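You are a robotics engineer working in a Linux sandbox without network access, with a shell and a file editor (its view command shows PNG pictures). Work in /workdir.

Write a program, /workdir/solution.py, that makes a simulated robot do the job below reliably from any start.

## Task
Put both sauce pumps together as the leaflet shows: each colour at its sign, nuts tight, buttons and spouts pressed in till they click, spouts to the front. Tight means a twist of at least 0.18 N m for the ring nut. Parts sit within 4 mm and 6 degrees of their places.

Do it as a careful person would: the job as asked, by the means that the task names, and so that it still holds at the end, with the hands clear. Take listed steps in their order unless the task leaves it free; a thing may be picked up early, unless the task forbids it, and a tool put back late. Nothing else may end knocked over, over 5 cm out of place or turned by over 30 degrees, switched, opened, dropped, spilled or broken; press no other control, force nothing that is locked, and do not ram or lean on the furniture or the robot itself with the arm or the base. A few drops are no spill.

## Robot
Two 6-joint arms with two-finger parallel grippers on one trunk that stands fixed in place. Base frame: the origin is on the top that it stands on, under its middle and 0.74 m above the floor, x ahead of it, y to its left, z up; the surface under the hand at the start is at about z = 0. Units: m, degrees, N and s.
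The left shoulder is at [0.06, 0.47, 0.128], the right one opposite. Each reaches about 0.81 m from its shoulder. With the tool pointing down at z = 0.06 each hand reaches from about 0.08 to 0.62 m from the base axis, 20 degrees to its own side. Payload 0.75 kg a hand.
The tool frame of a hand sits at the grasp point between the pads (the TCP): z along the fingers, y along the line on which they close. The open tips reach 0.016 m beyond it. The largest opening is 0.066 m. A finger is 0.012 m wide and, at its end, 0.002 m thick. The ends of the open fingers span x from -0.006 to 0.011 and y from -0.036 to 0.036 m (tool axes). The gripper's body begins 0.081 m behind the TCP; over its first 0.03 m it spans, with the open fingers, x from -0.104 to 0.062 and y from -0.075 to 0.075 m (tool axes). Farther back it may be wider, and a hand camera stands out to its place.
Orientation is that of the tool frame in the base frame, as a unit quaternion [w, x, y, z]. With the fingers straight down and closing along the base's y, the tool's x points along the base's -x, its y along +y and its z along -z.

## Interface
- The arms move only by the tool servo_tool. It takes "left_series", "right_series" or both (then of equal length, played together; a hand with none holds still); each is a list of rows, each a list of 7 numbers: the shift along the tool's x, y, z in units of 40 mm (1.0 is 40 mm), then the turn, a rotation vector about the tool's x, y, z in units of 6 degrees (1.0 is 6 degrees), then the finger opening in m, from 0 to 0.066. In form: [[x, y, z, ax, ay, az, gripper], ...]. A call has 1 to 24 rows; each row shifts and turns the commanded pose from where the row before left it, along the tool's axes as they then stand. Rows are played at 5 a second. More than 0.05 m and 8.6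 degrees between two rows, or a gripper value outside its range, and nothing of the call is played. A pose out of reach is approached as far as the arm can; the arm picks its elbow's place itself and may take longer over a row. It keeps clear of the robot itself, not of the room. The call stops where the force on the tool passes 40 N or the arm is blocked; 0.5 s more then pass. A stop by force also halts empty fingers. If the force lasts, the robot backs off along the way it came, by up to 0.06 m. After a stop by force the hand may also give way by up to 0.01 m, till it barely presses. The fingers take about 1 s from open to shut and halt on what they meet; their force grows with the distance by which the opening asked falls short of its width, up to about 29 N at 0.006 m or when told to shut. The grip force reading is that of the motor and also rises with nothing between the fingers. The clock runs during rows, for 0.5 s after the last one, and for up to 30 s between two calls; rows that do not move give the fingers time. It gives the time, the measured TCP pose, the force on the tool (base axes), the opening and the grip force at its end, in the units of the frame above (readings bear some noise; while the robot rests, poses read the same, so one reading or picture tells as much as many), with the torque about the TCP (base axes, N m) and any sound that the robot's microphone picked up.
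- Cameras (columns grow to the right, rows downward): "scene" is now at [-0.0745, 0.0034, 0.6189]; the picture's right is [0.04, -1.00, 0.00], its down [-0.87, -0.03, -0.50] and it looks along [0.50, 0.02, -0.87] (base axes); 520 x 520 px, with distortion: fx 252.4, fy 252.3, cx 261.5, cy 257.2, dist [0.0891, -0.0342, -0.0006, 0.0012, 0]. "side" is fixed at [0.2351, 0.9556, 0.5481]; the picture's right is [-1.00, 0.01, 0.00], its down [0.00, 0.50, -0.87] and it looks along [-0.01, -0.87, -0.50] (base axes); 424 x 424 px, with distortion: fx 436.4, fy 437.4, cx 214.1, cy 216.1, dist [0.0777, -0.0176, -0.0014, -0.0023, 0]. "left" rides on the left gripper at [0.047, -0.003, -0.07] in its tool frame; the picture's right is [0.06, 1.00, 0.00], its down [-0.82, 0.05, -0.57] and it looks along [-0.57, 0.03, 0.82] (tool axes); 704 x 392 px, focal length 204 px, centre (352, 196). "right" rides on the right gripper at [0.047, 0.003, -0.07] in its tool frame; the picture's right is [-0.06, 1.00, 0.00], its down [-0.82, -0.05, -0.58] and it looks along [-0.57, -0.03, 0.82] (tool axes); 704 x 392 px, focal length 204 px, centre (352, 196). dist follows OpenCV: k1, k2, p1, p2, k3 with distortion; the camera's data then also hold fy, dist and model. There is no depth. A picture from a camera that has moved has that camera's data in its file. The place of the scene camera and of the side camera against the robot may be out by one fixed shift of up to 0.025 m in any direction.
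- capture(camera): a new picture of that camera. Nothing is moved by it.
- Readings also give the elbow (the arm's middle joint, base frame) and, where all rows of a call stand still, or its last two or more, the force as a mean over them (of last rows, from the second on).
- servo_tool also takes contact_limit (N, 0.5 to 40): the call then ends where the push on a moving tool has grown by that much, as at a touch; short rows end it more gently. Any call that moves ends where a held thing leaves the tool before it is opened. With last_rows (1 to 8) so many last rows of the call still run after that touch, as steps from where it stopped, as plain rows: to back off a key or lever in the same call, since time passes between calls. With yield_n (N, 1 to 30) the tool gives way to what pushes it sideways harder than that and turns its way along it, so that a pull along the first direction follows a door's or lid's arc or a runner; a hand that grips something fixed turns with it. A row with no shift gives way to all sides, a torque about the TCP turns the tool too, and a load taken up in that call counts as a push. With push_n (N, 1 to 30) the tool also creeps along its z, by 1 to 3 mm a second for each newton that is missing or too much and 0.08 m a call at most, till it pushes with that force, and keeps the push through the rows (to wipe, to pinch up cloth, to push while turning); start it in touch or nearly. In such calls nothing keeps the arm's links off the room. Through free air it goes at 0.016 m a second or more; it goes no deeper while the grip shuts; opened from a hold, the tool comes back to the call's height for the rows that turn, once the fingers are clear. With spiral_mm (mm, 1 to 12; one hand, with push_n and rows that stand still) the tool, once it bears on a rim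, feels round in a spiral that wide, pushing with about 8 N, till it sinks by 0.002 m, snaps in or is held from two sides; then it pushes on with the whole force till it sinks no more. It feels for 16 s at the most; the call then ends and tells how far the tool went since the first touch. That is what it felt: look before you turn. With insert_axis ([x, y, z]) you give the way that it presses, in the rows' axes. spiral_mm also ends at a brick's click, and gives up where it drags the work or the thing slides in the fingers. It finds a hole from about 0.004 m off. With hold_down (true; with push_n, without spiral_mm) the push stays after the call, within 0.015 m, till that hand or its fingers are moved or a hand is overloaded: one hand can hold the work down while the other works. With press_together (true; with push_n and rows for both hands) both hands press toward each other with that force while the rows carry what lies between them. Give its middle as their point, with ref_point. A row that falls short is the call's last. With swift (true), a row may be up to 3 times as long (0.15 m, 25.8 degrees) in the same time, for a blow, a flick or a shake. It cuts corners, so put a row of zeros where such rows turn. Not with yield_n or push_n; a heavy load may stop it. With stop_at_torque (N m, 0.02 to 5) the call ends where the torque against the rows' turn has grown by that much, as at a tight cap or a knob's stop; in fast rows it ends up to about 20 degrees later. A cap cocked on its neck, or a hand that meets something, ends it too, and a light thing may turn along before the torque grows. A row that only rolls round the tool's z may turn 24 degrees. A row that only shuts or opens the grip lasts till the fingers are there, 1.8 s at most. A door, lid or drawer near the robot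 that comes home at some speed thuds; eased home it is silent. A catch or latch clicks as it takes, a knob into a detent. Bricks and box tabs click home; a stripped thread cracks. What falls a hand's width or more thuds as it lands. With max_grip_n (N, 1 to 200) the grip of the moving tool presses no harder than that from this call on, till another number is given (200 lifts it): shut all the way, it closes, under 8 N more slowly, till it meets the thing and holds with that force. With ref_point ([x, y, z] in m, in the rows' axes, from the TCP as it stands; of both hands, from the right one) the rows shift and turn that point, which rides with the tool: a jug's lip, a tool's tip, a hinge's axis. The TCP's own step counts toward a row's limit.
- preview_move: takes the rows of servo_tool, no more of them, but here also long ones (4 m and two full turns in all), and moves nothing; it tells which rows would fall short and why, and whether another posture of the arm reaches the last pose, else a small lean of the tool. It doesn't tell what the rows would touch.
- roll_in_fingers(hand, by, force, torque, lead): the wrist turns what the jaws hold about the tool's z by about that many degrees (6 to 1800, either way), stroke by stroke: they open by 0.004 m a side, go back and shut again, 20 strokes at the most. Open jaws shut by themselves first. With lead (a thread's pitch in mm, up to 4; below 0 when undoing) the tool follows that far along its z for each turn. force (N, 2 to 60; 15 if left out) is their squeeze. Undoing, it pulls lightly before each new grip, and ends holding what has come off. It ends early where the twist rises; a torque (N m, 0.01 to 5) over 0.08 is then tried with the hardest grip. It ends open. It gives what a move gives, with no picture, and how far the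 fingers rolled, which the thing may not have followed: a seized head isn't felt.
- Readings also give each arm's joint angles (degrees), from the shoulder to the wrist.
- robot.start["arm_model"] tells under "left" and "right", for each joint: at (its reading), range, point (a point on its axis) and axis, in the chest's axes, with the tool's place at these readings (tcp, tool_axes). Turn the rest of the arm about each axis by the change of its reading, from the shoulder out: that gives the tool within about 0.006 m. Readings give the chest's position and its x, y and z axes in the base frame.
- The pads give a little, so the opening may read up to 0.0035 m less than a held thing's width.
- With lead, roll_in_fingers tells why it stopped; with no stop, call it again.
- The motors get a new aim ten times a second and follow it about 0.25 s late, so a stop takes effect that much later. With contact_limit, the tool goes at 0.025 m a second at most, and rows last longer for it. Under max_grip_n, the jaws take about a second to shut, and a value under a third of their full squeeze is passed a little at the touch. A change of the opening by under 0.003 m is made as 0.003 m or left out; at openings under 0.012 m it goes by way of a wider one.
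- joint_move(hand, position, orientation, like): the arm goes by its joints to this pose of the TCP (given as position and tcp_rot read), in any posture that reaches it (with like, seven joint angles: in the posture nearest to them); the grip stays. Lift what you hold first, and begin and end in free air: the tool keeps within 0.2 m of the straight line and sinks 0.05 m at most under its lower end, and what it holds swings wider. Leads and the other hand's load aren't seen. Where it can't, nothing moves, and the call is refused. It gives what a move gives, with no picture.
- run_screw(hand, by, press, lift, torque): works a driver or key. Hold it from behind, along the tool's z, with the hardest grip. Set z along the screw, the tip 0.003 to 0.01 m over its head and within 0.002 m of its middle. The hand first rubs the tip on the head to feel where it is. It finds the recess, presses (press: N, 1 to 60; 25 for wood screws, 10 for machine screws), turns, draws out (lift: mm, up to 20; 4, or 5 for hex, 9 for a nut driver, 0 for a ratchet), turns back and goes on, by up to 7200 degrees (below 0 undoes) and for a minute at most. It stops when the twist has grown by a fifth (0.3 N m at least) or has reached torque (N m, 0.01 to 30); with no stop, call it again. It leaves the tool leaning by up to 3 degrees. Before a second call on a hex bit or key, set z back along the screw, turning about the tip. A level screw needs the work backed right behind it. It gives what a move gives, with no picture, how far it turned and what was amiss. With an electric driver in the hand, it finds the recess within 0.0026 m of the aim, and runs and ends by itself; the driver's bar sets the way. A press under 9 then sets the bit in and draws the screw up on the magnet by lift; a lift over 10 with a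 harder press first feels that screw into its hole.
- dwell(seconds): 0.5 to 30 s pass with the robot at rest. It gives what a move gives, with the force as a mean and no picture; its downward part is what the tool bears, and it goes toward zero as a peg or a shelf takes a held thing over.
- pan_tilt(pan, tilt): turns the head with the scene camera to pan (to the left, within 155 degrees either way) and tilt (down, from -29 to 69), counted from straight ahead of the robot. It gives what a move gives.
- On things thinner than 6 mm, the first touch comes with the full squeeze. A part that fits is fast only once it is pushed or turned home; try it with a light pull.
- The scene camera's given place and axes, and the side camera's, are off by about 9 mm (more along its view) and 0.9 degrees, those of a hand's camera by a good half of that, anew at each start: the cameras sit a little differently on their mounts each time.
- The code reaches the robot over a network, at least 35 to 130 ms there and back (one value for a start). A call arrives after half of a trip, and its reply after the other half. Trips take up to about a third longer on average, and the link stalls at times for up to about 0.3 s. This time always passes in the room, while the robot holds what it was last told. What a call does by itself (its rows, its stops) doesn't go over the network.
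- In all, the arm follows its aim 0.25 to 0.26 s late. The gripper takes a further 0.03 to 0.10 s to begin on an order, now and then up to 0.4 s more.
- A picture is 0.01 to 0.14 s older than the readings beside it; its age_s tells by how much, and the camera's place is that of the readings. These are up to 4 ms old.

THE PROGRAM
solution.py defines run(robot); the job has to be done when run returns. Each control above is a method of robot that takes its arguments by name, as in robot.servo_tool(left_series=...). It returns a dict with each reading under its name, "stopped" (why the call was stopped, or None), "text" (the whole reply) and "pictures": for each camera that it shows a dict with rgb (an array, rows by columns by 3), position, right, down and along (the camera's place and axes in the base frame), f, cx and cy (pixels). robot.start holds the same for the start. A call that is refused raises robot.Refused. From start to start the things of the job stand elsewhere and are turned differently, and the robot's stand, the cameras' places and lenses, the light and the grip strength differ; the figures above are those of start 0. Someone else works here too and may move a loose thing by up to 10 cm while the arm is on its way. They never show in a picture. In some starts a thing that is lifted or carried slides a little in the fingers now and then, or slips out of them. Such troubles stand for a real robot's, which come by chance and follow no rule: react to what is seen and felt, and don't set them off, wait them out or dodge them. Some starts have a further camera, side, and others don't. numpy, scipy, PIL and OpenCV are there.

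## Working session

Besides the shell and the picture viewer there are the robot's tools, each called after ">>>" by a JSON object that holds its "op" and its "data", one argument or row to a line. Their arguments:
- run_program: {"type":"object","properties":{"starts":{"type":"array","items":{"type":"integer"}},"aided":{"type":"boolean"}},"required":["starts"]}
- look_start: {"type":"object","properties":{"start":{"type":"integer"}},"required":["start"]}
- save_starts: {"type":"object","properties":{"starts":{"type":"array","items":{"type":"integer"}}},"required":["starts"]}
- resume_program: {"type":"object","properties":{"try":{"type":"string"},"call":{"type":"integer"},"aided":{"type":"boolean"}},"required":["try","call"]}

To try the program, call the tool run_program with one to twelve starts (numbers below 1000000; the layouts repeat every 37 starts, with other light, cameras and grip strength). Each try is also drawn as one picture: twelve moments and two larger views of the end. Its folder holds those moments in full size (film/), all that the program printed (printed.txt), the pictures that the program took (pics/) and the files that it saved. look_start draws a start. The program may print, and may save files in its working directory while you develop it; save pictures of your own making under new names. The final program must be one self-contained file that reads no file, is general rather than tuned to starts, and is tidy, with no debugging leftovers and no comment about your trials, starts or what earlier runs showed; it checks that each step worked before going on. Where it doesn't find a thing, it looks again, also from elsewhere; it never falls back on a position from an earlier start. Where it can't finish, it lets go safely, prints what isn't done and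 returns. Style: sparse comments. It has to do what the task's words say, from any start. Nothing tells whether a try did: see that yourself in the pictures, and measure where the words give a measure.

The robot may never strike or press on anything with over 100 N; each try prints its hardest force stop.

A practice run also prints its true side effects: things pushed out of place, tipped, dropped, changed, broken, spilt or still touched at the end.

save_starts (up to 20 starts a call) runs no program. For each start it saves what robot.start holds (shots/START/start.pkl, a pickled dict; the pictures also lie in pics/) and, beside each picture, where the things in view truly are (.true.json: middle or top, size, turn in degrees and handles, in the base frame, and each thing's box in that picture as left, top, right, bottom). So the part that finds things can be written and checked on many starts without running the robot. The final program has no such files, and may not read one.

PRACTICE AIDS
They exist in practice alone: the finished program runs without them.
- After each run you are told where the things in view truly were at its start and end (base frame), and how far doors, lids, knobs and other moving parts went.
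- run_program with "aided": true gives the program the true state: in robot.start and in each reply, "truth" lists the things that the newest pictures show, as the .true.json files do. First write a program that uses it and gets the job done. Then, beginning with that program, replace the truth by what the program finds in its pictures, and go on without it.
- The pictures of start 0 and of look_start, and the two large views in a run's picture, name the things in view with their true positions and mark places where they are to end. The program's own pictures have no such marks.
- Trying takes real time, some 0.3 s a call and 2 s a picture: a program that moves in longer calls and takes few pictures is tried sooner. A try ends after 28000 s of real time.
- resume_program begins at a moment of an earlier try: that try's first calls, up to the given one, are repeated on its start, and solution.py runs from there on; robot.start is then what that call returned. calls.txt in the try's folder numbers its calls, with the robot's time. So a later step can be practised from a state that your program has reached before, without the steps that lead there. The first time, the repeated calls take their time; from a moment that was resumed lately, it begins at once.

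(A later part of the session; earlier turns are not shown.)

```bash
cd /workdir && cat src/h_plan.py; sed -n 1,250p src/i_job.py
```

```text
# ---------------------------------------------------------------- planning

CAMERA = np.array([0.047, 0.0, -0.07])
# Height on the part at which the pads take it, and its width there.
GRIPS = {'barrel': (0.083, 0.038), 'ball': (0.0, 0.016), 'spring': (0.035, 0.026), 'plunger': (0.045, 0.010),
         'nut': (0.015, 0.052), 'button': (0.016, 0.038), 'spout': (0.038, 0.010)}
PITCHES = np.array([0, 8, 15, 22, 30, 37, 44, 50, 57, 63, 76, 90, 104])
PITCHES = np.r_[PITCHES, -PITCHES[1:]]
YAWS = np.arange(0, 360, 7.5)
HOVER, HEADROOM = 0.005, 0.022


def upright(thing):
    return thing.R[2, 2] > 0.9


def grip_point(thing):
    height, width = GRIPS[thing.kind.sort]
    if thing.kind.name == 'ball' or not upright(thing):
        return thing.at(min(height, 0.034) * UP) + (0.002 if width < 0.02 else 0) * UP
    return thing.at(height * UP)


def open_for(thing, play=0.018):
    return min(GRIPS[thing.kind.sort][1] + play, OPEN)


def strain(q):
    """Grows as the joints near their limits."""
    return np.exp(-np.minimum(q - JOINT_LOW, JOINT_HIGH - q) / rad(5)).sum(-1)


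def appraise(arm, stages, opening, blocks, load=None):
    """The cost of having the arm pass through stages of joint positions; a load counts at the last of them."""
    q = np.array(stages)
    fine = np.isfinite(q).all((0, 2)) & (np.abs(np.diff(q, axis=0)) < 0.6).all((0, 2))
    cost = np.where(fine, strain(q).max(0) + (q[0, :, 5] ** 2 + q[0, :, 3] ** 2) / 40, np.inf)
    for k, stage in enumerate(q):
        left = np.flatnonzero(np.isfinite(cost))
        if len(left):
            gaps = clearances(*arm.spheres(stage[left], opening, load if k == len(q) - 1 else None), blocks)
            cost[left] += np.where(gaps.min(1) > 0, 2 * np.exp(-gaps / 0.004).sum(1), np.inf)
    return cost


def takes(arm, thing, blocks):
    """The best ways to take a thing, one for each angle against its axis: cost, hand position and axes."""
    ball, turns_freely = thing.kind.name == 'ball', thing.shape.round and upright(thing)
    yaw, pitch = (a.ravel() for a in np.meshgrid(YAWS if turns_freely or ball else [0.0, 180.0], PITCHES))
    R = (np.eye(3) if ball else thing.R) @ hand_down(yaw, pitch)
    pitch, R = pitch[R[:, 2, 2] < -0.5], R[R[:, 2, 2] < -0.5]
    p = grip_point(thing) - R @ PAD
    stages = [arm.solve(p + rise * UP, R) for rise in (0, 0.02, 0.04)]
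    cost = appraise(arm, stages + [arm.raised(stages[-1], 0.025)], open_for(thing), blocks) + 2 * (1 + R[:, 2, 2])
    if not thing.shape.round:
        cost += 1.5 * (R[:, :, 0] @ thing.R[:, 0] > 0)
    groups = pitch if turns_freely or ball else np.arange(len(pitch))
    best = [np.flatnonzero(groups == g)[cost[groups == g].argmin()] for g in np.unique(groups)]
    return [(cost[k], p[k], R[k]) for k in sorted(best, key=cost.__getitem__) if np.isfinite(cost[k])]


class Seat:
    """Where a part is to go: a point of a base, and the heights over it at which the part's origin comes in,
    is let go and rests. axes are the ways in which it may be turned there; rod is a plunger that it goes onto."""

    def __init__(self, base, point, heights, axes=rz(rad(YAWS)), colour=None, rod=None):
        self.base, self.point, self.heights, self.axes, self.colour, self.rod = base, point, heights, axes, colour, rod

    @property
    def entry(self):
        middle = self.base.at(self.point)
        return np.r_[(self.rod.at(PLUNGER.height * UP) if self.rod else middle)[:2], middle[2] + self.heights[0]]

    release, home = (property(lambda self, k=k: self.base.at(self.point) + self.heights[k] * UP) for k in (1, 2))


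def headroom(thing):
    return HEADROOM + (0.025 if thing.kind.name == 'nut' else 0)


def puts(arm, held, seat, blocks):
    """The best way to put a held thing on a seat: cost and hand axes."""
    if held.kind.name == 'ball':
        R = hand_down(*(a.ravel() for a in np.meshgrid(YAWS[::2], PITCHES[:10])))
    else:
        R = seat.axes @ held.R.T
    low, high = (arm.solve(origin - R @ held.p, R) for origin in (seat.release, seat.entry + HOVER * UP))
    cost = appraise(arm, [low, high, arm.raised(high, headroom(held))], open_for(held, 0.008), blocks, held.at(held.shape.cloud))
    tilt = np.arccos(np.clip(-R[:, 2, 2], -1, 1))
    if seat.colour and held.kind.name != 'ball':
        cost += np.where(tilt < rad(46), (tilt / rad(30)) ** 2 * np.where(R[:, 2, 0] > 0, 2, 1), np.inf)
    else:
        cost += tilt ** 2
    return cost.min(), R[cost.argmin()]


def best_carry(arm, thing, ways, seat, blocks):
    """Cost, hand position and axes for taking a thing so that it can be put on a seat."""
    best = np.inf, None, None
    for cost, p, R in ways:
        if cost < best[0]:
            best = min(best, (cost + puts(arm, thing.seen_from(p, R), seat, blocks)[0], p, R), key=lambda way: way[0])
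    return best


def overhead(arm, eye, blocks):
    """The cost and the joints for having the hand's camera at eye with the spot below it in view."""
    R = hand_down(*(a.ravel() for a in np.meshgrid(YAWS, [0, -8, -15, -22, -30, -40])))
    q = arm.solve(eye - R @ CAMERA, R)
    cost = appraise(arm, [q], OPEN, blocks) + 0.1 * np.nan_to_num(norm(q - arm.q, axis=1))
    return cost.min(), q[cost.argmin()]


def free_roll(arm, q, blocks):
    """The ends of the longest turn of the last joint in which the hand keeps clear."""
    rolls = rad(np.arange(-150, 151, 10))
    free = clearances(*arm.spheres(np.c_[np.tile(q[:5], (len(rolls), 1)), rolls], OPEN), blocks).min(1) > 0.015
    if not free.any():
        raise NoWay('there is no room to turn')
    return max(np.split(rolls, np.flatnonzero(np.diff(free)) + 1)[int(not free[0])::2], key=len)[[0, -1]]


# ---------------------------------------------------------------- the job

STEPS = ('barrel', 'ball', 'spring', 'plunger', 'nut', 'twist', 'button', 'spout')
NECK_TOP, BARREL_TOP, SOCKET_TOP, ROD_TOP = 0.0153, 0.0273, 0.0133, 0.0593
NUT_ROOF, TIGHT_NUT, THREAD_PITCH, TIGHT_TWIST = 0.025, 0.0033, 0.003, 0.48
# Heights of a part's origin over the stand's plate: as it comes in, as it is let go, and at home.
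HEIGHTS = {'barrel': (NECK_TOP, -0.055, -0.0647), 'ball': (BARREL_TOP + 0.007, BARREL_TOP + 0.012, -0.0527),
           'spring': (BARREL_TOP, BARREL_TOP - 0.022, -0.0547), 'plunger': (BARREL_TOP, 0.001, -0.0047),
           'nut': (ROD_TOP - NUT_ROOF, 0.0143, 0.0123), 'button': (ROD_TOP, 0.0483, 0.0483), 'spout': (SOCKET_TOP, 0.0, 0.0)}
CLICKING = ('button', 'spout')
IN_SIGHT = 0.3
DETOUR = 6.0


class Job:
    def __init__(self, robot):
        self.rig = Rig(robot)
        self.arms = self.rig.arms
        self.pumps = {colour: {} for colour in Stand.NECKS}
        self.room, self.doubted, self.dice = None, [], np.random.default_rng(0)
        self.failures = 0

    # ------------------------------------------------------------ looking

    def survey(self):
        views = []
        for arm in self.arms:
            arm.anchor()
            arm.follow(arm.sweep([REST]))
        for arm in self.arms:
            for q in survey_joints(arm.side):
                arm.follow(arm.sweep([q]))
                views.append(arm.look())
            arm.follow(arm.sweep([REST]))
        errors, points = calibrate(views, match_features(views))
        for arm in self.arms:
            arm.errors = errors[arm.side]
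        self.room = Room(views, points)

    def look_from(self, arm, places):
        """Pictures from those of the joint positions that the empty hand can safely come to."""
        views, arm.opening = [], OPEN
        for q in places:
            if np.isfinite(q).all() and clearances(*arm.spheres(q[None], OPEN), self.blocks(arm)).min() > 0.015:
                with contextlib.suppress(NoWay):
                    self.go(arm, q)
                    views.append(arm.look())
        return views

    def look_around(self):
        """Looks over the table anew, from other places each time."""
        free = [arm for arm in self.arms if not arm.held]
        views = [v for arm in free for v in self.look_from(arm, survey_joints(arm.side, self.dice))]
        self.room.find_stand_again(views)
        if free == self.arms:
            self.room.find_parts(views)
        dbg('LOOKED', len(views), {k: self.room.missing(KINDS[k]) for k in WANTED if self.room.missing(KINDS[k])})

    def check_stand(self, view, near, blockers=()):
        """Fits the stand to a close picture."""
        stand, blockers = self.room.stand, [*blockers, *self.room.fitted]
        guesses = [stand.copy(), shifted(stand, [view], blockers, flat_shifts(0.018))]
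        for guess in guesses:
            fit(guess, [view], blockers, [0.002, 0.002, 0.0005, 0.002, 0.002, 0.01], (0.002, 0.001, 0.0005, 0.0003), pivot=near)
            guess.score = edge_score(guess, [view], blockers)[0]
        best = guesses[int(guesses[1].score > guesses[0].score + 0.03)]
        dbg('  stand moved', (best.at((near - stand.p) @ stand.R) - near) * 1000, 'score %.2f' % best.score);show(view, best)
        stand.score = best.score
        if best.score < STAND_IN_SIGHT:
            raise Trouble('the stand is not where it was')
        self.room.move_stand(best)

    def relocate(self, thing, view):
        """Fits a loose part to a close picture. Returns how far it is from where it was thought to be."""
        blockers, shifts = self.room.blockers(thing), flat_shifts(0.024)
        scores = close_score(thing, view, blockers, shifts) - 4 * norm(shifts, axis=1)
        best = polished(thing.copy(shifts[scores.argmax()]), view, blockers, STANDING)
        dbg('  relocate', (best.p - thing.p) * 1000, 'score %.2f' % best.score);show(view, best)
        if best.score < IN_SIGHT:
            if any(norm(thing.p - p) < 0.006 for p in self.doubted):
                return 0.0
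            self.doubted.append(thing.p)
            raise Trouble(f'the {thing.kind.name} is not where it was')
        moved, thing.p, thing.R = norm(best.p - thing.p), best.p, best.R
        return moved

    def inspect(self, arm, view=None, rise=0.001):
        """Measures how the part sits in the fingers. Returns whether it has slid or swung."""
        self.check_hold(arm)
        if arm.held.kind.name == 'ball':
            return False
        view, before, (p, R) = view or arm.look(), self.in_room(arm), arm.pose
        now = in_fingers(arm.grasped.carried_to(p, R), view, arm.at(PAD), R[:, 1], rise)
        moved = norm(now.p - before.p) > 0.003 or between(now.R[:, 2], before.R[:, 2]) > 4
        if moved and polished(before, view, [], HELD, R, arm.at(PAD)).score > now.score:
            now, moved = before, False
        dbg('  in hand' + ' MOVED' * int(moved), (now.seen_from(p, R).p - arm.grasped.p) * 1000, deg(turn_of(R.T @ now.R @ arm.grasped.R.T)), 'score %.2f' % now.score, 'width %.1f' % (arm.width * 1000), dev_error(self, now));show(view, now)
        arm.held = now.seen_from(p, R)
        return moved

    def check_seated(self, arm, thing, seat):
        view = arm.look()
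        if thing.kind.name in ('barrel', 'ball', 'spring'):
            view, = self.look_from(arm, [overhead(arm, self.room.stand.at(seat.point) + 0.16 * UP, self.blocks(arm))[1]])
        self.check_stand(view, seat.home, [thing])
        thing.p = seat.home
        dbg('  seated', thing.kind.name, edge_score(thing, [view], self.room.blockers(), grid([0], [0], np.arange(-3, 10, 2) / 1000).reshape(-1, 3)));show(view, thing, label='seated');dev_seated(self, thing, view)

    # ------------------------------------------------------------ moving

    def blocks(self, arm, without=None):
        return self.room.blocks(without) + [b for other in self.arms if other is not arm for b in other.blocks(REST)]

    def go(self, arm, q):
        if np.isnan(q).any():
            raise NoWay('out of reach')
        for other in self.arms:
            if other is not arm and np.abs(other.q - REST).max() > 0.15:
                other.travel(REST, self.room.blocks() + arm.blocks(arm.q))
        arm.travel(q, self.blocks(arm))

    def in_room(self, arm):
        return arm.held.carried_to(*arm.pose)

    def check_hold(self, arm):
        if arm.width < 0.5 * GRIPS[arm.held.kind.sort][1]:
            name, arm.held = arm.held.kind.name, None
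            raise Trouble(f'the {name} has left the fingers')

    def take(self, arm, thing, p, R):
        dbg('take', arm.name, thing.kind.name, 'tilt %.0f' % between(R[:, 2], -UP), thing.p, 'lying' * (not upright(thing)))
        wanted = thing.seen_from(p, R)
        arm.opening = open_for(thing)
        self.go(arm, arm.raised(arm.solve(p + 0.04 * UP, R), 0.025))
        if self.relocate(thing, arm.look()) > 0.006:
            return
        R = thing.R @ wanted.R.T
        p = thing.p - R @ wanted.p
        arm.glide(p + 0.04 * UP, R)
        arm.hone(PAD, p + R @ PAD + 0.04 * UP, R, 0.002, 0.005)
        if arm.glide(p + 0.003 * UP, R, 0.008):
            raise Trouble(f'something is in the way to the {thing.kind.name}')
        miss = arm.hone(PAD, p + R @ PAD, R, 0.001, 0.0015)
        arm.grip(0.0)
        dbg('  miss', miss * 1000, 'width %.1f' % (arm.width * 1000), dev_error(self, thing))
        if abs(arm.width + 0.0015 - GRIPS[thing.kind.sort][1]) > 0.0045:
            arm.grip(open_for(thing))
            raise Trouble(f'the fingers have missed the {thing.kind.name}')
        p, R = arm.pose
        held, point = thing.seen_from(p, R), (grip_point(thing) - p) @ R
        held = held.copy(point * [0, -1, 0])
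        if thing.kind.name != 'ball':
            held = held.turned(swing(held.R[:, 2], unit(held.R[:, 2] * [1, 0, 1])), point * [1, 0, 1])
            held = polished(held.carried_to(p, R), arm.look(), [], STANDING, pivot=arm.at(PAD)).seen_from(p, R)
        arm.held = arm.grasped = held
        self.room.loose.remove(thing)
        arm.glide(p + 0.04 * UP, R, 0.006)
        self.inspect(arm)

    def offer(self, arm, seat):
        """Brings the held part over its seat and looks at both. Returns the hand's axes for going on."""
        for _ in range(3):
            cost, R = puts(arm, arm.held, seat, self.blocks(arm))
            if not np.isfinite(cost):
                raise Trouble('the seat is out of reach')
            q = arm.raised(arm.solve(seat.entry + HOVER * UP - R @ arm.held.p, R), headroom(arm.held))
            if seat.rod:
                # Wide parts hide the rod, so the wrist swings them aside for the look.
                _, axes, _, wrist = forward(arm.side, q)
                axes = axes @ ry(rad(-9))
                aside = inverse(arm.side, wrist + HAND * axes[:, 2], axes, rad(3))
                q = q if np.isnan(aside).any() else aside
            self.go(arm, q)
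            view, before = arm.look(), seat.entry
            moved = self.inspect(arm, view)
            if seat.base is self.room.stand:
                self.check_stand(view, seat.entry, [self.in_room(arm)])
            if not moved and norm(seat.entry - before) < 0.006:
                break
        if seat.rod:
            blockers = [self.in_room(arm)] + self.room.blockers(seat.rod)
            fit(seat.rod, [view], blockers, np.r_[0.0003, 0.0003, 0.0002, rad([2, 2, 0.1])])
            dbg('  rod', (seat.entry - seat.home)[:2] * 1000, 'score %.2f' % edge_score(seat.rod, [view], blockers)[0]);show(view, seat.rod)
        return R

    def level(self, arm, seat, R):
        """The hand's axes near R that turn the held part as its seat wants it."""
        if arm.held.kind.name == 'ball':
            return R
        options = seat.axes @ arm.held.R.T
        return options[np.einsum('nij,ij->n', options, R).argmax()]

    def line_up(self, arm, seat, R, nudge):
        """Holds the part just over its seat, so that the mouth that goes in first is in line."""
        mouth = NUT_ROOF * UP * (arm.held.kind.name == 'nut' and seat.rod is not None)
        goal = seat.entry + nudge + HOVER * UP
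        for tries in range(5):
            R = self.level(arm, seat, R)
            if norm(self.in_room(arm).p - goal) > 0.008 or norm(turn_of(R @ arm.pose[1].T)) > rad(3.5):
                q = arm.solve(goal - R @ arm.held.p, R, rad(3))
                if np.isnan(q).any():
                    raise Trouble('the seat is out of reach')
                rise = np.clip(self.in_room(arm).p[2] - goal[2], 0.004, headroom(arm.held) - 0.012)
                arm.follow(arm.sweep([arm.raised(q, rise), q], 0.008))
            miss = arm.hone(arm.held.at(mouth), goal + mouth, R, 0.0006, 0.0025)
            dbg('  hone', miss * 1000, 'lean %.1f' % between(self.in_room(arm).R[:, 2], UP))
            moved = self.inspect(arm, rise=0.009 if tries else 0.001)
            if not moved and norm((self.in_room(arm).at(mouth) - goal)[:2]) < 0.001 + 0.0003 * tries:
                return R
        raise Trouble('the part does not stay put in the fingers')

    def lower(self, arm, height):
        """Lowers the held part straight down. Returns how far over that height it has come to rest."""
        arm.steer(arm.held.p, np.r_[self.in_room(arm).p[:2], height])
        return self.in_room(arm).p[2] - height

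    def sink(self, arm, seat, R):
        """Lowers a part that is lined up. Returns whether it has gone in."""
        gate, sort = seat.entry[2], arm.held.kind.sort
        short = self.lower(arm, gate - 0.008)
        if 0.003 < short < 0.0075:
            short = self.lower(arm, gate - 0.012) - 0.004
        if sort != 'spring':
            self.inspect(arm, rise=0.009)
        dbg('  sunk', (self.in_room(arm).p - seat.entry) * 1000, arm.reading('contact_force'))
        if self.in_room(arm).p[2] > gate - 0.0035:
            return False
        if sort in CLICKING:
            return True
        if sort == 'nut':
            arm.hone(arm.held.p, np.r_[seat.release[:2], self.in_room(arm).p[2]], R, 0.0008, 0.004)
            self.lower(arm, seat.release[2])
        else:
            arm.glide(seat.release - R @ arm.held.p, R, 0.005)
        dbg('  down', (self.in_room(arm).p - seat.release) * 1000, arm.reading('contact_force'))
        return self.in_room(arm).p[2] < seat.release[2] + 0.005

    def press(self, arm, clicks):
        """Presses the held part down till it clicks; each joint bears its share, so that the push is upright."""
        q = arm.q
        share = -arm.jacobian(q, arm.held.p)[2]
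        for depth in np.arange(0.006, 0.045, 0.004):
            if self.rig.clicks > clicks and depth > 0.006:
                break
            stopped = arm.play([arm.command(q + depth * share / (share @ share), np.clip(8 * share, -1, 1))] * 2)
            dbg('  press %.0f' % (depth * 1000), self.in_room(arm).p * 1000, arm.reading('contact_force'), deg(arm.q - q))
            if stopped or arm.reading('contact_force')[2] > 36:
                break
        arm.follow([arm.q])
        return self.rig.clicks > clicks
```

```bash
cd /workdir && sed -n 251,500p src/i_job.py; cat w/e_1.py; cat w/build.sh; ls w
```

```text
    def enter(self, arm, seat):
        """Leads the held part into its seat."""
        R, sort, clicks = self.offer(arm, seat), arm.held.kind.sort, self.rig.clicks
        for nudge in (0 * UP, 0 * UP, *circle(4) * 0.0017):
            R = self.line_up(arm, seat, R, nudge)
            if sort == 'ball':
                return
            inside = self.sink(arm, seat, R)
            if sort in CLICKING and seat.colour and (inside or self.rig.clicks > clicks):
                inside = self.press(arm, clicks)
            if inside:
                return
            dbg('  BLOCKED')
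            rise = seat.entry[2] + HOVER - self.in_room(arm).p[2]
            arm.lift(rise) if rise > 0.02 else self.lower(arm, seat.entry[2] + HOVER)
            self.inspect(arm, rise=0.009)
        raise Trouble(f'the {arm.held.kind.name} does not go in')

    def let_go(self, arm):
        self.check_hold(arm)
        thing = self.in_room(arm)
        arm.grip(open_for(thing, 0.012))
        arm.held = None
        arm.lift(0.055)
        return thing

    def fit_part(self, arm, seat):
        self.enter(arm, seat)
        thing = self.let_go(arm)
        thing.p, thing.R = seat.home, swing(thing.R[:, 2], UP) @ thing.R
        self.room.fitted.append(thing)
        self.pumps[seat.colour][thing.kind.sort] = thing
        self.check_seated(arm, thing, seat)

    def set_down(self, arm, seat):
        if seat.base is self.room.stand:
            self.enter(arm, seat)
        else:
            R = self.level(arm, seat, self.offer(arm, seat))
            arm.glide(seat.entry + HOVER * UP - R @ arm.held.p, R, 0.006)
            arm.hone(arm.held.p, seat.entry + 0.003 * UP, R, 0.003, 0.002)
            self.inspect(arm)
            self.lower(arm, seat.entry[2] - 0.001)
            dbg('  set down', (self.in_room(arm).p - seat.entry) * 1000, 'tilt %.0f' % between(R[:, 2], -UP))
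        thing = self.let_go(arm)
        thing.p[2], thing.R = seat.home[2], seat.axes[np.einsum('nij,ij->n', seat.axes, thing.R).argmax()]
        self.room.loose.append(thing)
        self.relocate(thing, arm.look())

    def tighten(self, colour):
        """Screws a nut down in long strokes with a light grip, and twists it tight with a firm one."""
        stand, nut = self.room.stand, self.pumps[colour]['nut']
        spot = Stand.NECKS[colour] + 0.026 * UP
        arm = min(self.arms, key=lambda arm: norm((nut.p - shoulder(arm.side))[:2]))
        R = hand_down(deg(np.arctan2(*(nut.p - shoulder(arm.side))[1::-1])))
        arm.opening = OPEN
        self.go(arm, arm.raised(arm.solve(stand.at(spot) - R @ PAD, R, rad(10)), 0.06))
        self.check_stand(arm.look(), nut.p)
        pivot = stand.at(spot)
        q = arm.solve(pivot - R @ PAD, R, rad(10))
        start, end = free_roll(arm, q, self.room.fixed)[::-arm.side]
        arm.follow(arm.sweep([arm.raised(q, 0.03)], 0.008))
        arm.hone(PAD, pivot + 0.03 * UP, R, 0.002, 0.005)
        arm.glide(pivot - R @ PAD, R, 0.008)
        miss = arm.hone(PAD, pivot, R, 0.001, 0.002)
        dbg('tighten', colour, arm.name, miss * 1000, deg(arm.q), deg([start, end]))
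        turned, tight = 0.0, False
        while not tight and turned < rad(1600):
            arm.roll(start, pivot)
            miss = arm.hone(PAD, pivot, arm.pose[1], 0.001, 0.002)
            arm.grip(0.0, 8)
            if abs(arm.width + 0.001 - GRIPS['nut'][1]) < 0.004:
                stopped = arm.roll(end, pivot, THREAD_PITCH * abs(end - start) / (2 * np.pi), rad(6), stop_at_torque=0.13)
                dbg('  stroke', '%.0f' % deg(turned + abs(arm.q[5] - start)), miss * 1000, (arm.at(PAD) - pivot) * 1000, arm.reading('moment'), 'width %.1f' % (arm.width * 1000))
                tight = stopped and self.cinch(arm)
            turned += max(abs(arm.q[5] - start), rad(120))
            arm.grip(OPEN)
            arm.anchor()
        arm.lift(0.06)
        view = arm.look()
        self.check_stand(view, nut.p)
        heights = np.arange(-0.002, 0.013, 0.001)
        nut.p = stand.at(Stand.NECKS[colour] + TIGHT_NUT * UP)
        scores = edge_score(nut, [view], [], heights[:, None] * UP)
        dbg('  tight', tight, scores);show(view, nut, label='tight');dev_seated(self, nut, view)
        if not tight or heights[scores.argmax()] > 0.0035:
            nut.p = nut.p + heights[scores.argmax()] * UP
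            raise Trouble(f'the {colour} pump\'s nut is not down and tight')
        self.pumps[colour]['twist'] = nut

    def cinch(self, arm):
        """Twists on with a firm grip. Returns whether the nut is tight."""
        arm.grip(0.0)
        for _ in range(12):
            arm.servo([[0, 0, 0, 0, 0, 0.25, 0.0]])
            dbg('    cinch %.1f %.2f' % (deg(arm.q[5]), arm.reading('moment')[2]))
            if arm.reading('moment')[2] > TIGHT_TWIST:
                arm.servo([[0, 0, 0, 0, 0, -0.3, 0.0]])
                return True
        return False

    # ------------------------------------------------------------ deciding

    def seat(self, sort, colour):
        stand, point = self.room.stand, Stand.NECKS[colour]
        if sort == 'spout':
            return Seat(stand, point + Stand.TO_SOCKET, HEIGHTS[sort], (stand.R @ rz(-np.pi / 2))[None], colour)
        return Seat(stand, point, HEIGHTS[sort], colour=colour, rod=self.pumps[colour].get('plunger'))

    def seats(self, thing):
        sort = thing.kind.sort
        return [self.seat(sort, colour) for colour, pump in self.pumps.items()
                if sort not in pump and thing.kind.name in (sort, f'{colour} {sort}')]

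    def spots(self, thing):
        """Free places where a part may wait."""
        room = self.room
        if thing.kind.name == 'spout':
            sockets = [Seat(room.stand, seat.point, (SOCKET_TOP, 0.005, 0.002)) for seat in self.seats(thing)]
            return [seat for seat in sockets if all(norm(t.p - seat.home) > 0.02 for t in room.loose + [thing])]
        points = grid(np.arange(0.1, 0.46, 0.015), np.arange(-0.36, 0.361, 0.015), [room.floor + 0.022]).reshape(-1, 3)
        rims = gap(points - 0.012 * UP, [b for tray in room.trays for b in tray.blocks[:4]])
        tall = [b for b in room.blocks(thing) if b.middle[2] + b.half[-1] > room.floor + 0.02]
        space = np.where(rims > 0.028, np.minimum(gap(points, tall), 0.11), 0) - 0.1 * np.abs(points[:, 1])
        spots = []
        while len(spots) < 10 and space.max() > 0.02:
            point = points[space.argmax()] * [1, 1, 0]
            space[norm((points - point)[:, :2], axis=1) < 0.08] = 0
            spots.append(Seat(Thing(None, point, np.eye(3)), 0 * UP, [room.floor_at(point) - thing.shape.bottom] * 3))
        return spots

    def carries(self, thing, seats):
        """For each seat, the best way there: cost, hand position, hand axes, arm, seat."""
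        options = [(arm, self.blocks(arm, thing)) for arm in self.arms]
        options = [(arm, takes(arm, thing, blocks), blocks) for arm, blocks in options]
        return [min(((*best_carry(arm, thing, ways, seat, blocks), arm, seat) for arm, ways, blocks in options),
                    key=lambda way: way[0]) for seat in seats]

    def detour(self, thing, seat):
        """The best way to set a part down where, and so that, it can be taken on to its seat."""
        best, spots = (np.inf,), self.spots(thing)
        self.room.loose.remove(thing)
        for way in sorted(self.carries(thing, spots), key=lambda way: way[0]):
            if way[0] < best[0]:
                _, p, R, arm, spot = way
                there = Thing(thing.shape, spot.home, puts(arm, thing.seen_from(p, R), spot, self.blocks(arm))[1] @ R.T @ thing.R, thing.kind)
                onward = self.carries(there, [seat])[0][0]
                best = min(best, (way[0] + (onward if upright(thing) else min(onward, 2 * DETOUR)), *way[1:]), key=lambda way: way[0])
        if not np.isfinite(best[0]) and not upright(thing):
            for spot in spots:
                side = 1 if spot.home[1] > 0 else -1
                heading = np.arctan2(*(shoulder(side) - spot.home)[1::-1]) + rad(np.arange(-30, 31, 10))
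                spot.axes = rz(heading - np.arctan2(*thing.R[1::-1, 2])) @ thing.R
                spot.heights = np.add(spot.heights, thing.p[2] - self.room.floor_at(thing.at(thing.kind.core)))
            best = min(self.carries(thing, spots), key=lambda way: way[0], default=best)
            best = (best[0] + 2 * DETOUR, *best[1:])
        self.room.loose.append(thing)
        return best

    def plan(self, sort):
        """The next carry: parts are matched to pumps for the least trouble, and the hardest goes first."""
        things = [t for t in self.room.loose if t.kind.sort == sort]
        if not things:
            raise Trouble(f'a {sort} is not in sight')
        ways = {(thing, way[4].colour): way for thing in things for way in self.carries(thing, self.seats(thing))}
        matches = [pairs for pairs in itertools.combinations(ways, len(things)) if len(set(itertools.chain(*pairs))) == 2 * len(pairs)]
        match = min(matches, key=lambda pairs: sum(min(ways[pair][0], 20) for pair in pairs))
        thing, colour = max(match, key=lambda pair: ways[pair][0])
        way = ways[thing, colour]
        if way[0] > DETOUR and sort != 'ball':
            other = self.detour(thing, way[4])
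            dbg('DETOUR?', '%.1f %.1f' % (way[0], other[0]))
            way = other if other[0] + DETOUR < way[0] else way
        dbg('STEP', sort, colour, '%.1f' % way[0], [round(float(w[0]), 1) for w in ways.values()])
        if not np.isfinite(way[0]):
            raise Trouble(f'there is no way to bring the {thing.kind.name}')
        return thing, *way[1:]

    def nearest(self, arm, seats):
        """The seat that the held part is brought to most easily, or None."""
        costs = [puts(arm, arm.held, seat, self.blocks(arm))[0] for seat in seats]
        return seats[np.argmin(costs)] if np.isfinite(costs).any() else None

    def advance(self, step, colour):
        if step == 'twist':
            return self.tighten(colour)
        arm = next((arm for arm in self.arms if arm.held), None)
        if arm:
            seats = self.seats(arm.held) if self.failures % 2 or step in ('ball', 'spout') else []
            seat = self.nearest(arm, seats) or self.nearest(arm, self.spots(arm.held))
            if not seat:
                raise Trouble(f'there is no place for the {arm.held.kind.name}')
        else:
            thing, p, R, arm, seat = self.plan(step)
            self.take(arm, thing, p, R)
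        if arm.held:
            (self.fit_part if seat.colour else self.set_down)(arm, seat)

    def withdraw(self):
        for arm in self.arms:
            if arm.held:
                with contextlib.suppress(Trouble):
                    self.check_hold(arm)
            if arm.pose[0][2] < 0.25:
                arm.lift(0.05)

    def recover(self):
        self.withdraw()
        if self.room.stand.score < STAND_IN_SIGHT or not any(arm.held for arm in self.arms):
            self.look_around()

    def undone(self):
        return [(step, colour) for step in STEPS for colour, pump in self.pumps.items() if step not in pump]

    def work(self):
        troubled = False
        for _ in range(70):
            left = self.undone()
            if not left or self.failures > 7:
                return
            try:
                if troubled:
                    self.recover()
                troubled = False
                self.advance(*left[0])
            except Trouble as trouble:
                print('Trying again:', trouble);dbg('TROUBLE', trouble)
                troubled, self.failures = True, self.failures + 1
            if self.undone() != left:
                self.failures = 0;dev_state(self)

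    def finish(self):
        """Sets down what is still held and takes the hands clear."""
        for arm in self.arms:
            with contextlib.suppress(Trouble):
                if self.undone():
                    self.withdraw()
                if arm.held and (spot := self.nearest(arm, self.spots(arm.held))):
                    self.set_down(arm, spot)
            with contextlib.suppress(Trouble):
                self.go(arm, REST)


def main(robot):
    job=Job(robot)
    if STATE: dev_restore(job,STATE)
    else: job.survey();dbg('SURVEY',{k:job.room.missing(KINDS[k]) for k in WANTED if job.room.missing(KINDS[k])},' '.join('%s%d'%(t.kind.sort[:3],t.score*100) for t in job.room.loose));dev_state(job)
    job.work();job.finish()
    dbg('DONE',job.rig.reply['clock'],job.undone());print('UNDONE',job.undone()[:1])
#!/bin/bash
# build.sh exp.py [state.pkl] -> dev solution
cd /workdir; cat src/*.py w/dev.py $1 > solution.py
if [ -n "$2" ]; then python3 - "$2" >> solution.py <<'X'
import sys,base64
f=sys.argv[1];print("import base64\nSTATE=_pk.loads(base64.b64decode(%r))\nDEV['base']=%d"%(base64.b64encode(open(f,'rb').read()),int(f.split('state')[-1][:-4])))
X
else echo "STATE=None" >> solution.py; fi
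cat >> solution.py <<'X'
def run(robot):
    try: main(robot)
    except Exception:
        dbg(_tb.format_exc());print('EXC',_tb.format_exc()[-50:])
    finally: dev_save()
X
python3 -m py_compile solution.py
a.png
b.png
b0.pkl
b1.pkl
ba.py
ba2.py
build.sh
c.png
cover.py
d_arm_old.py
dev.py
e_1.py
e_2.py
e_3.py
e_ctl.py
e_geo.py
e_survey.py
fit1.py
kin.py
mont.py
o0.txt
o1.txt
off.py
ov.py
ov0.png
ov1.png
ov2.png
ov3.png
sh.sh
t1.py
t2.py
t3.py
t4.py
t5.py
t6.py
t7.py
t8.py
t9.py
t_ball.py
t_ball2.py
t_cal.py
t_find.py
t_hone.py
t_plan.py
t_plan2.py
t_room.py
t_slide.py
t_survey.py
t_track.py
tab.py
```

```bash
cd /workdir && sed -n 136,330p runs/024_start0/dbg.txt | cut -c1-200
```

```text
[287]   stand moved [ 0.03 -1.14 -0.37] score 0.65
[287]   seated spring [0. 0. 0. 0. 0. 0. 0.]
[287]    T pump spring [143.  24.  96.] tilt 0 dyaw -178 stand [199.  -1.  71.] -10.0
[287] STATE 287
[287] STEP spring yellow 0.6 [0.6]
[287] take left spring tilt 1 [0.38 0.3  0.  ] 
[290]   relocate [1.05 0.77 0.01] score 0.56
[294]   miss [-0.8  -0.49 -0.39] width 24.6 ERR 1,3,-4 t0/0
[297]   in hand [ 0.17  0.5  -0.29] [-0. -0. -0.] score 0.52 width 24.6 ERR 0,3,-4 t0/0
[299]   in hand [-0.04  0.61 -1.29] [-0.  0. -0.] score 0.41 width 24.6 ERR 1,2,-0 t1/1
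[299]   stand moved [-0.09  2.47  0.36] score 0.59
[301]   hone [ 0.24 -0.14  1.35] lean 0.4
[302]   in hand [-0.03  0.51 -0.22] [-0. -0.  0.] score 0.31 width 24.6 ERR 1,0,-2 t0/1
[303]   sunk [-0.68  0.27 -9.9 ] [-4.7  9.6 -6.9]
[304]   down [ 0.61 -0.26 -0.18] [ 4.8 -6.6  2.7]
[309]   stand moved [-0.01  0.03  0.33] score 0.64
[309]   seated spring [0. 0. 0. 0. 0. 0. 0.]
[309]    T pump spring [261.   4.  96.] tilt 0 dyaw 147 stand [199.  -1.  71.] -10.0
[309] STATE 309
[309] STEP plunger yellow 0.2 [0.2, 0.2]
[309] take left yellow plunger tilt 1 [0.28 0.32 0.01] 
[311]   relocate [-0.14  0.15 -0.01] score 0.50
[315]   miss [ 0.11 -0.12  0.6 ] width 8.7 ERR -1,0,-1 t0/0
[318]   in hand MOVED [-0.96 -0.08  3.06] [-0.04 -0.08  0.02] score 0.45 width 8.7 ERR 0,-1,-3 t0/0
[320]   in hand [-0.29  0.05  0.34] [-0.15 -0.62 -0.04] score 0.33 width 8.7 ERR 0,1,1 t2/2
[320]   stand moved [ 0.54 -0.24 -0.18] score 0.59
[322]   hone [ 0.08  0.15 -1.93] lean 0.4
[323]   in hand [-0.29 -0.11  0.32] [-0.1  -0.55  0.02] score 0.39 width 8.7 ERR -0,1,0 t0/1
[325]   in hand [-0.41 -0.41  0.19] [-0.04 -0.68  0.03] score 0.43 width 8.7 ERR 0,-0,1 t2/3
[325]   sunk [ 0.71 -1.15 -9.43] [  6.8 -13.2   7.2]
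[326]   down [ 0.1  -0.99  0.81] [  4.8 -11.6   5.9]
[329]   stand moved [ 0.34 -0.32 -0.24] score 0.61
[329]   seated yellow plunger [0.39 0.42 0.44 0.43 0.41 0.38 0.34]
[329]    T yellow plunger [261.   3. 153.] tilt 0 dyaw 26 stand [199.  -1.  71.] -10.0
[329] STATE 329
[329] STEP plunger red 0.2 [0.2]
[329] take right red plunger tilt 0 [ 0.3  -0.3   0.01] 
[332]   relocate [ 0.03 -0.16 -0.01] score 0.49
[336]   miss [ 0.87  0.35 -0.46] width 8.7 ERR -1,-3,2 t0/1
[339]   in hand [-0.63  0.41  1.84] [-0.   -0.51 -0.05] score 0.39 width 8.7 ERR -0,-2,0 t0/0
[341]   in hand [-0.38 -0.46 -0.12] [-0.09 -0.25  0.05] score 0.32 width 8.7 ERR -0,-2,2 t1/2
[341]   stand moved [-1.25 -1.58 -0.24] score 0.62
[345]   hone [0.1  0.39 0.6 ] lean 1.0
[346]   in hand MOVED [-1.31 -0.36  2.94] [-0.07 -0.13  0.1 ] score 0.39 width 8.7 ERR -0,0,-1 t1/1
[349]   hone [0.23 0.13 0.96] lean 1.6
[350]   in hand [-1.31 -0.36  2.94] [-0.07 -0.13  0.1 ] score 0.00 width 8.7 ERR -1,0,-1 t1/2
[353]   in hand [-1.31 -0.36  2.94] [-0.07 -0.13  0.1 ] score 0.00 width 8.7 ERR -1,0,-2 t4/4
[353]   sunk [-1.4  -1.15 -8.1 ] [ -2.8 -18.7 -11.1]
[354]   down [-1.11 -0.5   1.91] [1.6 7.8 2.8]
[357]   stand moved [-0.22  0.15 -0.26] score 0.66
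[357]   seated red plunger [0.31 0.32 0.32 0.32 0.3  0.27 0.24]
[357]    T red plunger [142.  24. 153.] tilt 0 dyaw 121 stand [199.  -1.  71.] -10.0
[357] STATE 357
[357] STEP nut red 1.2 [1.2, 1.2, 0.5, 0.5]
[357] take left nut tilt 9 [0.23 0.41 0.01] 
[360]   relocate [ 0.35 -0.88 -0.05] score 0.45
[364]   miss [ 0.53 -0.1  -0.19] width 50.1 ERR 1,1,0 t0/0
[367]   in hand [-0.35 -0.17  2.59] [-0.05 -0.1   0.01] score 0.54 width 50.1 ERR 0,0,-2 t0/0
[369]   in hand [-0.58  0.06  2.83] [ 0.02 -0.09  0.04] score 0.51 width 50.1 ERR 2,1,1 t14/15
[369]   stand moved [0.3  0.88 0.33] score 0.60
[369]   rod [-0.01  0.04] score 0.46
[372]   hone [ 0.06  0.22 -0.35] lean 0.5
[373]   in hand [0.23 0.18 1.67] [0.04 0.46 0.03] score 0.53 width 50.1 ERR 0,1,1 t1/0
[375]   in hand [-0.59  0.25  2.97] [ 0.   -0.31  0.  ] score 0.49 width 50.1 ERR 1,0,-1 t3/3
[375]   sunk [  0.16   0.52 -11.13] [-1.1  5.7 -4.2]
[376]   down [ 0.63  0.55 -1.34] [ 0.   2.7 -3.7]
[379]   stand moved [0.32 0.22 0.25] score 0.57
[379]   seated nut [0.5  0.51 0.5  0.46 0.42 0.42 0.42]
[379]    T ring nut [143.  24. 152.] tilt 0 dyaw -77 stand [199.  -1.  71.] -10.0
[379] STATE 379
[379] STEP nut yellow 0.6 [0.6]
[379] take right nut tilt 0 [ 0.22 -0.2   0.01] 
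[382]   relocate [ 0.38  0.08 -0.1 ] score 0.41
[393]   miss [ 0.79  1.37 -1.74] width 50.1 ERR 1,-0,1 t0/0
[396]   in hand [0.4  0.12 0.64] [ 0.08  1.04 -0.01] score 0.47 width 50.1 ERR -1,-1,1 t0/0
[398]   in hand [0.67 0.22 0.99] [0.02 0.91 0.02] score 0.52 width 50.1 ERR 0,-1,-0 t14/15
[398]   stand moved [-0.44 -2.05 -0.07] score 0.52
[398]   rod [ 0.07 -1.42] score 0.47
[404]   hone [0.81 0.24 0.23] lean 1.1
[405]   in hand [0.55 0.66 0.63] [-0.02  0.62 -0.04] score 0.51 width 50.1 ERR 0,1,-0 t0/0
[406]   hone [-0.38  0.52 -2.22] lean 0.8
[407]   in hand [0.47 0.74 0.73] [-0.01  0.66 -0.05] score 0.51 width 50.1 ERR -0,2,-0 t0/0
[409]   in hand [0.62 0.67 0.84] [-0.05  1.06 -0.02] score 0.50 width 50.1 ERR 1,1,-1 t3/2
[409]   sunk [-0.58 -0.99 -6.24] [-2.3 -5.8 -4.9]
[413]   down [-1.8  -0.17  3.35] [ -8.  -17.8  -9. ]
[416]   stand moved [0.04 0.8  0.15] score 0.49
[416]   seated nut [0.44 0.48 0.45 0.39 0.35 0.33 0.32]
[416]    T ring nut [261.   4. 152.] tilt 0 dyaw -113 stand [199.  -1.  71.] -10.0
[416] STATE 416
[419]   stand moved [0.   1.37 0.07] score 0.49
[422] tighten red left [-0.08  0.43  0.23] [79.84 19.83 75.67  0.05 84.77 -0.07] [150. -50.]
[427]   stroke 200 [-0.63 -0.29 -0.49] [-0.74  1.09 -2.18] [0.18 0.02 0.04] width 51.6
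[434]   stroke 400 [-0.64  0.26  0.86] [-0.79  1.1   3.12] [-0.36  0.01  0.05] width 51.0
[441]   stroke 600 [-0.65 -0.79 -1.03] [-1.09  0.31 -1.48] [-0.44 -0.14  0.14] width 51.3
[448]   stroke 800 [-0.5  -0.57 -1.77] [-1.58 -0.28 -2.39] [0.09 0.15 0.05] width 51.9
[464]   stroke 1000 [-2.34 -0.47 -3.22] [-0.39 -1.28  0.28] [-0.49 -0.18  0.2 ] width 54.6
[479]   STOP servo_tool stopped in row 3 (left hand): the held thing left the tool; the commanded pose is now the measured one
[479]   EXTRA {'stopped in row 3 (left hand)': 'the held thing left the tool; the commanded pose is now the measured one'}
[479]   stroke 1013 [-4.27  2.04 -2.56] [ 5.2  -1.59  5.22] [ 0.34  0.21 -0.06] width 45.6
[481]     cinch 136.6 0.17
[482]     cinch 135.4 0.15
[483]     cinch 134.2 0.19
[484]     cinch 133.0 0.27
[485]     cinch 131.2 0.29
[486]     cinch 129.4 0.22
[487]     cinch 128.3 0.25
[488]     cinch 126.5 0.35
[489]     cinch 125.2 0.27
[490]     cinch 123.6 0.27
[491]     cinch 122.3 0.30
[492]     cinch 120.6 0.25
[511]   stand moved [0.81 1.72 0.6 ] score 0.54
[511]   tight False [0.43 0.47 0.49 0.49 0.45 0.41 0.37 0.35 0.32 0.3  0.28 0.26 0.24 0.23 0.22]
[511]    T ring nut [143.  25. 144.] tilt 0 dyaw -2 stand [199.   0.  71.] -10.0
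[511] TROUBLE the red pump's nut is not down and tight
[582] LOOKED 34 {}
[585]   stand moved [0.4  1.11 0.14] score 0.51
[589] tighten red left [0.23 0.88 0.75] [79.7  19.26 76.75  0.29 83.74 -0.28] [150. -50.]
[592]   STOP servo_tool stopped in row 18 (left hand): the torque grew by the amount asked; the commanded pose is now the measured one
[592]   EXTRA {'stopped in row 18 (left hand)': 'the torque grew by the amount asked; the commanded pose is now the measured one'}
[592]   stroke 92 [-0.06  0.51 -1.64] [-3.72  2.22  0.02] [ 0.22  0.18 -0.14] width 51.0
[594]     cinch 58.3 0.12
[595]     cinch 58.2 0.47
[596]     cinch 57.2 0.69
[601]   stand moved [ 0.42  1.06 -0.16] score 0.45
[601]   tight True [0.23 0.25 0.28 0.31 0.33 0.34 0.33 0.31 0.29 0.26 0.24 0.23 0.23 0.22 0.21]
[601]    T ring nut [143.  25. 143.] tilt 0 dyaw -89 stand [199.   0.  71.] -10.0
[601] STATE 601
[603]   stand moved [-6.6  -6.06 -1.98] score 0.28
[615] tighten yellow left [ -0.41  -0.72 -26.81] [69.21 33.8  49.22 -1.9  97.42  1.66] [ 150. -150.]
[621]   STOP servo_tool stopped in row 11 (left hand): the torque grew by the amount asked; the commanded pose is now the measured one
[621]   EXTRA {'stopped in row 11 (left hand)': 'the torque grew by the amount asked; the commanded pose is now the measured one'}
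[621]   stroke 60 [-1.05 -0.07  1.33] [-17.5   -3.85   1.26] [-0.18 -0.13  0.04] width 39.0
[623]     cinch 89.0 0.12
[624]     cinch 87.5 0.16
[625]     cinch 86.0 0.15
[626]     cinch 84.7 0.11
[627]     cinch 83.1 0.06
[628]     cinch 81.6 0.11
[629]     cinch 80.1 0.11
[630]     cinch 78.6 0.08
[631]     cinch 77.1 0.06
[632]     cinch 75.7 0.09
[633]     cinch 73.9 0.08
[634]     cinch 72.5 0.06
[642]   STOP servo_tool stopped in row 6 (left hand): the held thing left the tool; the commanded pose is now the measured one
[642]   EXTRA {'stopped in row 6 (left hand)': 'the held thing left the tool; the commanded pose is now the measured one'}
[642]   stroke 155 [-0.8   0.95  2.26] [-8.35 -3.34  0.22] [-0.29 -0.17 -0.11] width 34.8
[644]     cinch 114.4 0.07
[645]   STOP servo_tool stopped in row 1 (left hand): the held thing left the tool; the commanded pose is now the measured one
[645]   EXTRA {'stopped in row 1 (left hand)': 'the held thing left the tool; the commanded pose is now the measured one'}
[645]     cinch 112.3 -0.07
[646]     cinch 111.4 0.04
[647]     cinch 110.2 0.00
[648]     cinch 108.3 0.07
[649]     cinch 106.8 0.03
[650]     cinch 105.5 0.00
[651]     cinch 103.9 0.06
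[652]     cinch 102.5 -0.02
[653]     cinch 100.9 0.03
[654]     cinch 99.6 0.08
[655]     cinch 97.7 0.09
[661]   STOP servo_tool stopped in row 6 (left hand): the held thing left the tool; the commanded pose is now the measured one
[661]   EXTRA {'stopped in row 6 (left hand)': 'the held thing left the tool; the commanded pose is now the measured one'}
[661]   stroke 273 [-0.11  0.22  0.35] [-7.46 -2.97 -1.64] [ 0.07  0.08 -0.06] width 34.8
[663]     cinch 115.9 -0.13
[664]   STOP servo_tool stopped in row 1 (left hand): the held thing left the tool; the commanded pose is now the measured one
[664]   EXTRA {'stopped in row 1 (left hand)': 'the held thing left the tool; the commanded pose is now the measured one'}
[664]     cinch 114.4 0.01
[665]     cinch 113.0 0.02
[666]     cinch 111.7 0.04
[667]     cinch 110.2 0.05
[668]     cinch 108.8 0.03
[669]     cinch 107.2 0.04
[670]     cinch 105.8 0.02
[671]     cinch 104.2 0.04
[672]     cinch 102.6 0.03
[673]     cinch 101.1 0.07
[674]     cinch 99.6 0.03
[680]   STOP servo_tool stopped in row 6 (left hand): the held thing left the tool; the commanded pose is now the measured one
[680]   EXTRA {'stopped in row 6 (left hand)': 'the held thing left the tool; the commanded pose is now the measured one'}
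[680]   stroke 391 [-0.66  0.16  2.17] [-5.6  -3.08  0.05] [ 0.26  0.01 -0.05] width 33.0
[681]   STOP servo_tool stopped in row 2 (left hand): the held thing left the tool; the commanded pose is now the measured one
[681]   EXTRA {'stopped in row 2 (left hand)': 'the held thing left the tool; the commanded pose is now the measured one'}
[682]     cinch 117.4 0.03
[683]     cinch 116.0 0.05
[684]     cinch 114.5 0.02
[685]     cinch 112.9 0.04
[686]     cinch 111.5 0.02
[687]     cinch 110.0 0.04
[688]     cinch 108.7 0.03
[689]     cinch 107.2 0.06
[690]     cinch 105.5 0.04
[691]     cinch 103.6 0.05
[692]     cinch 102.3 0.04
```

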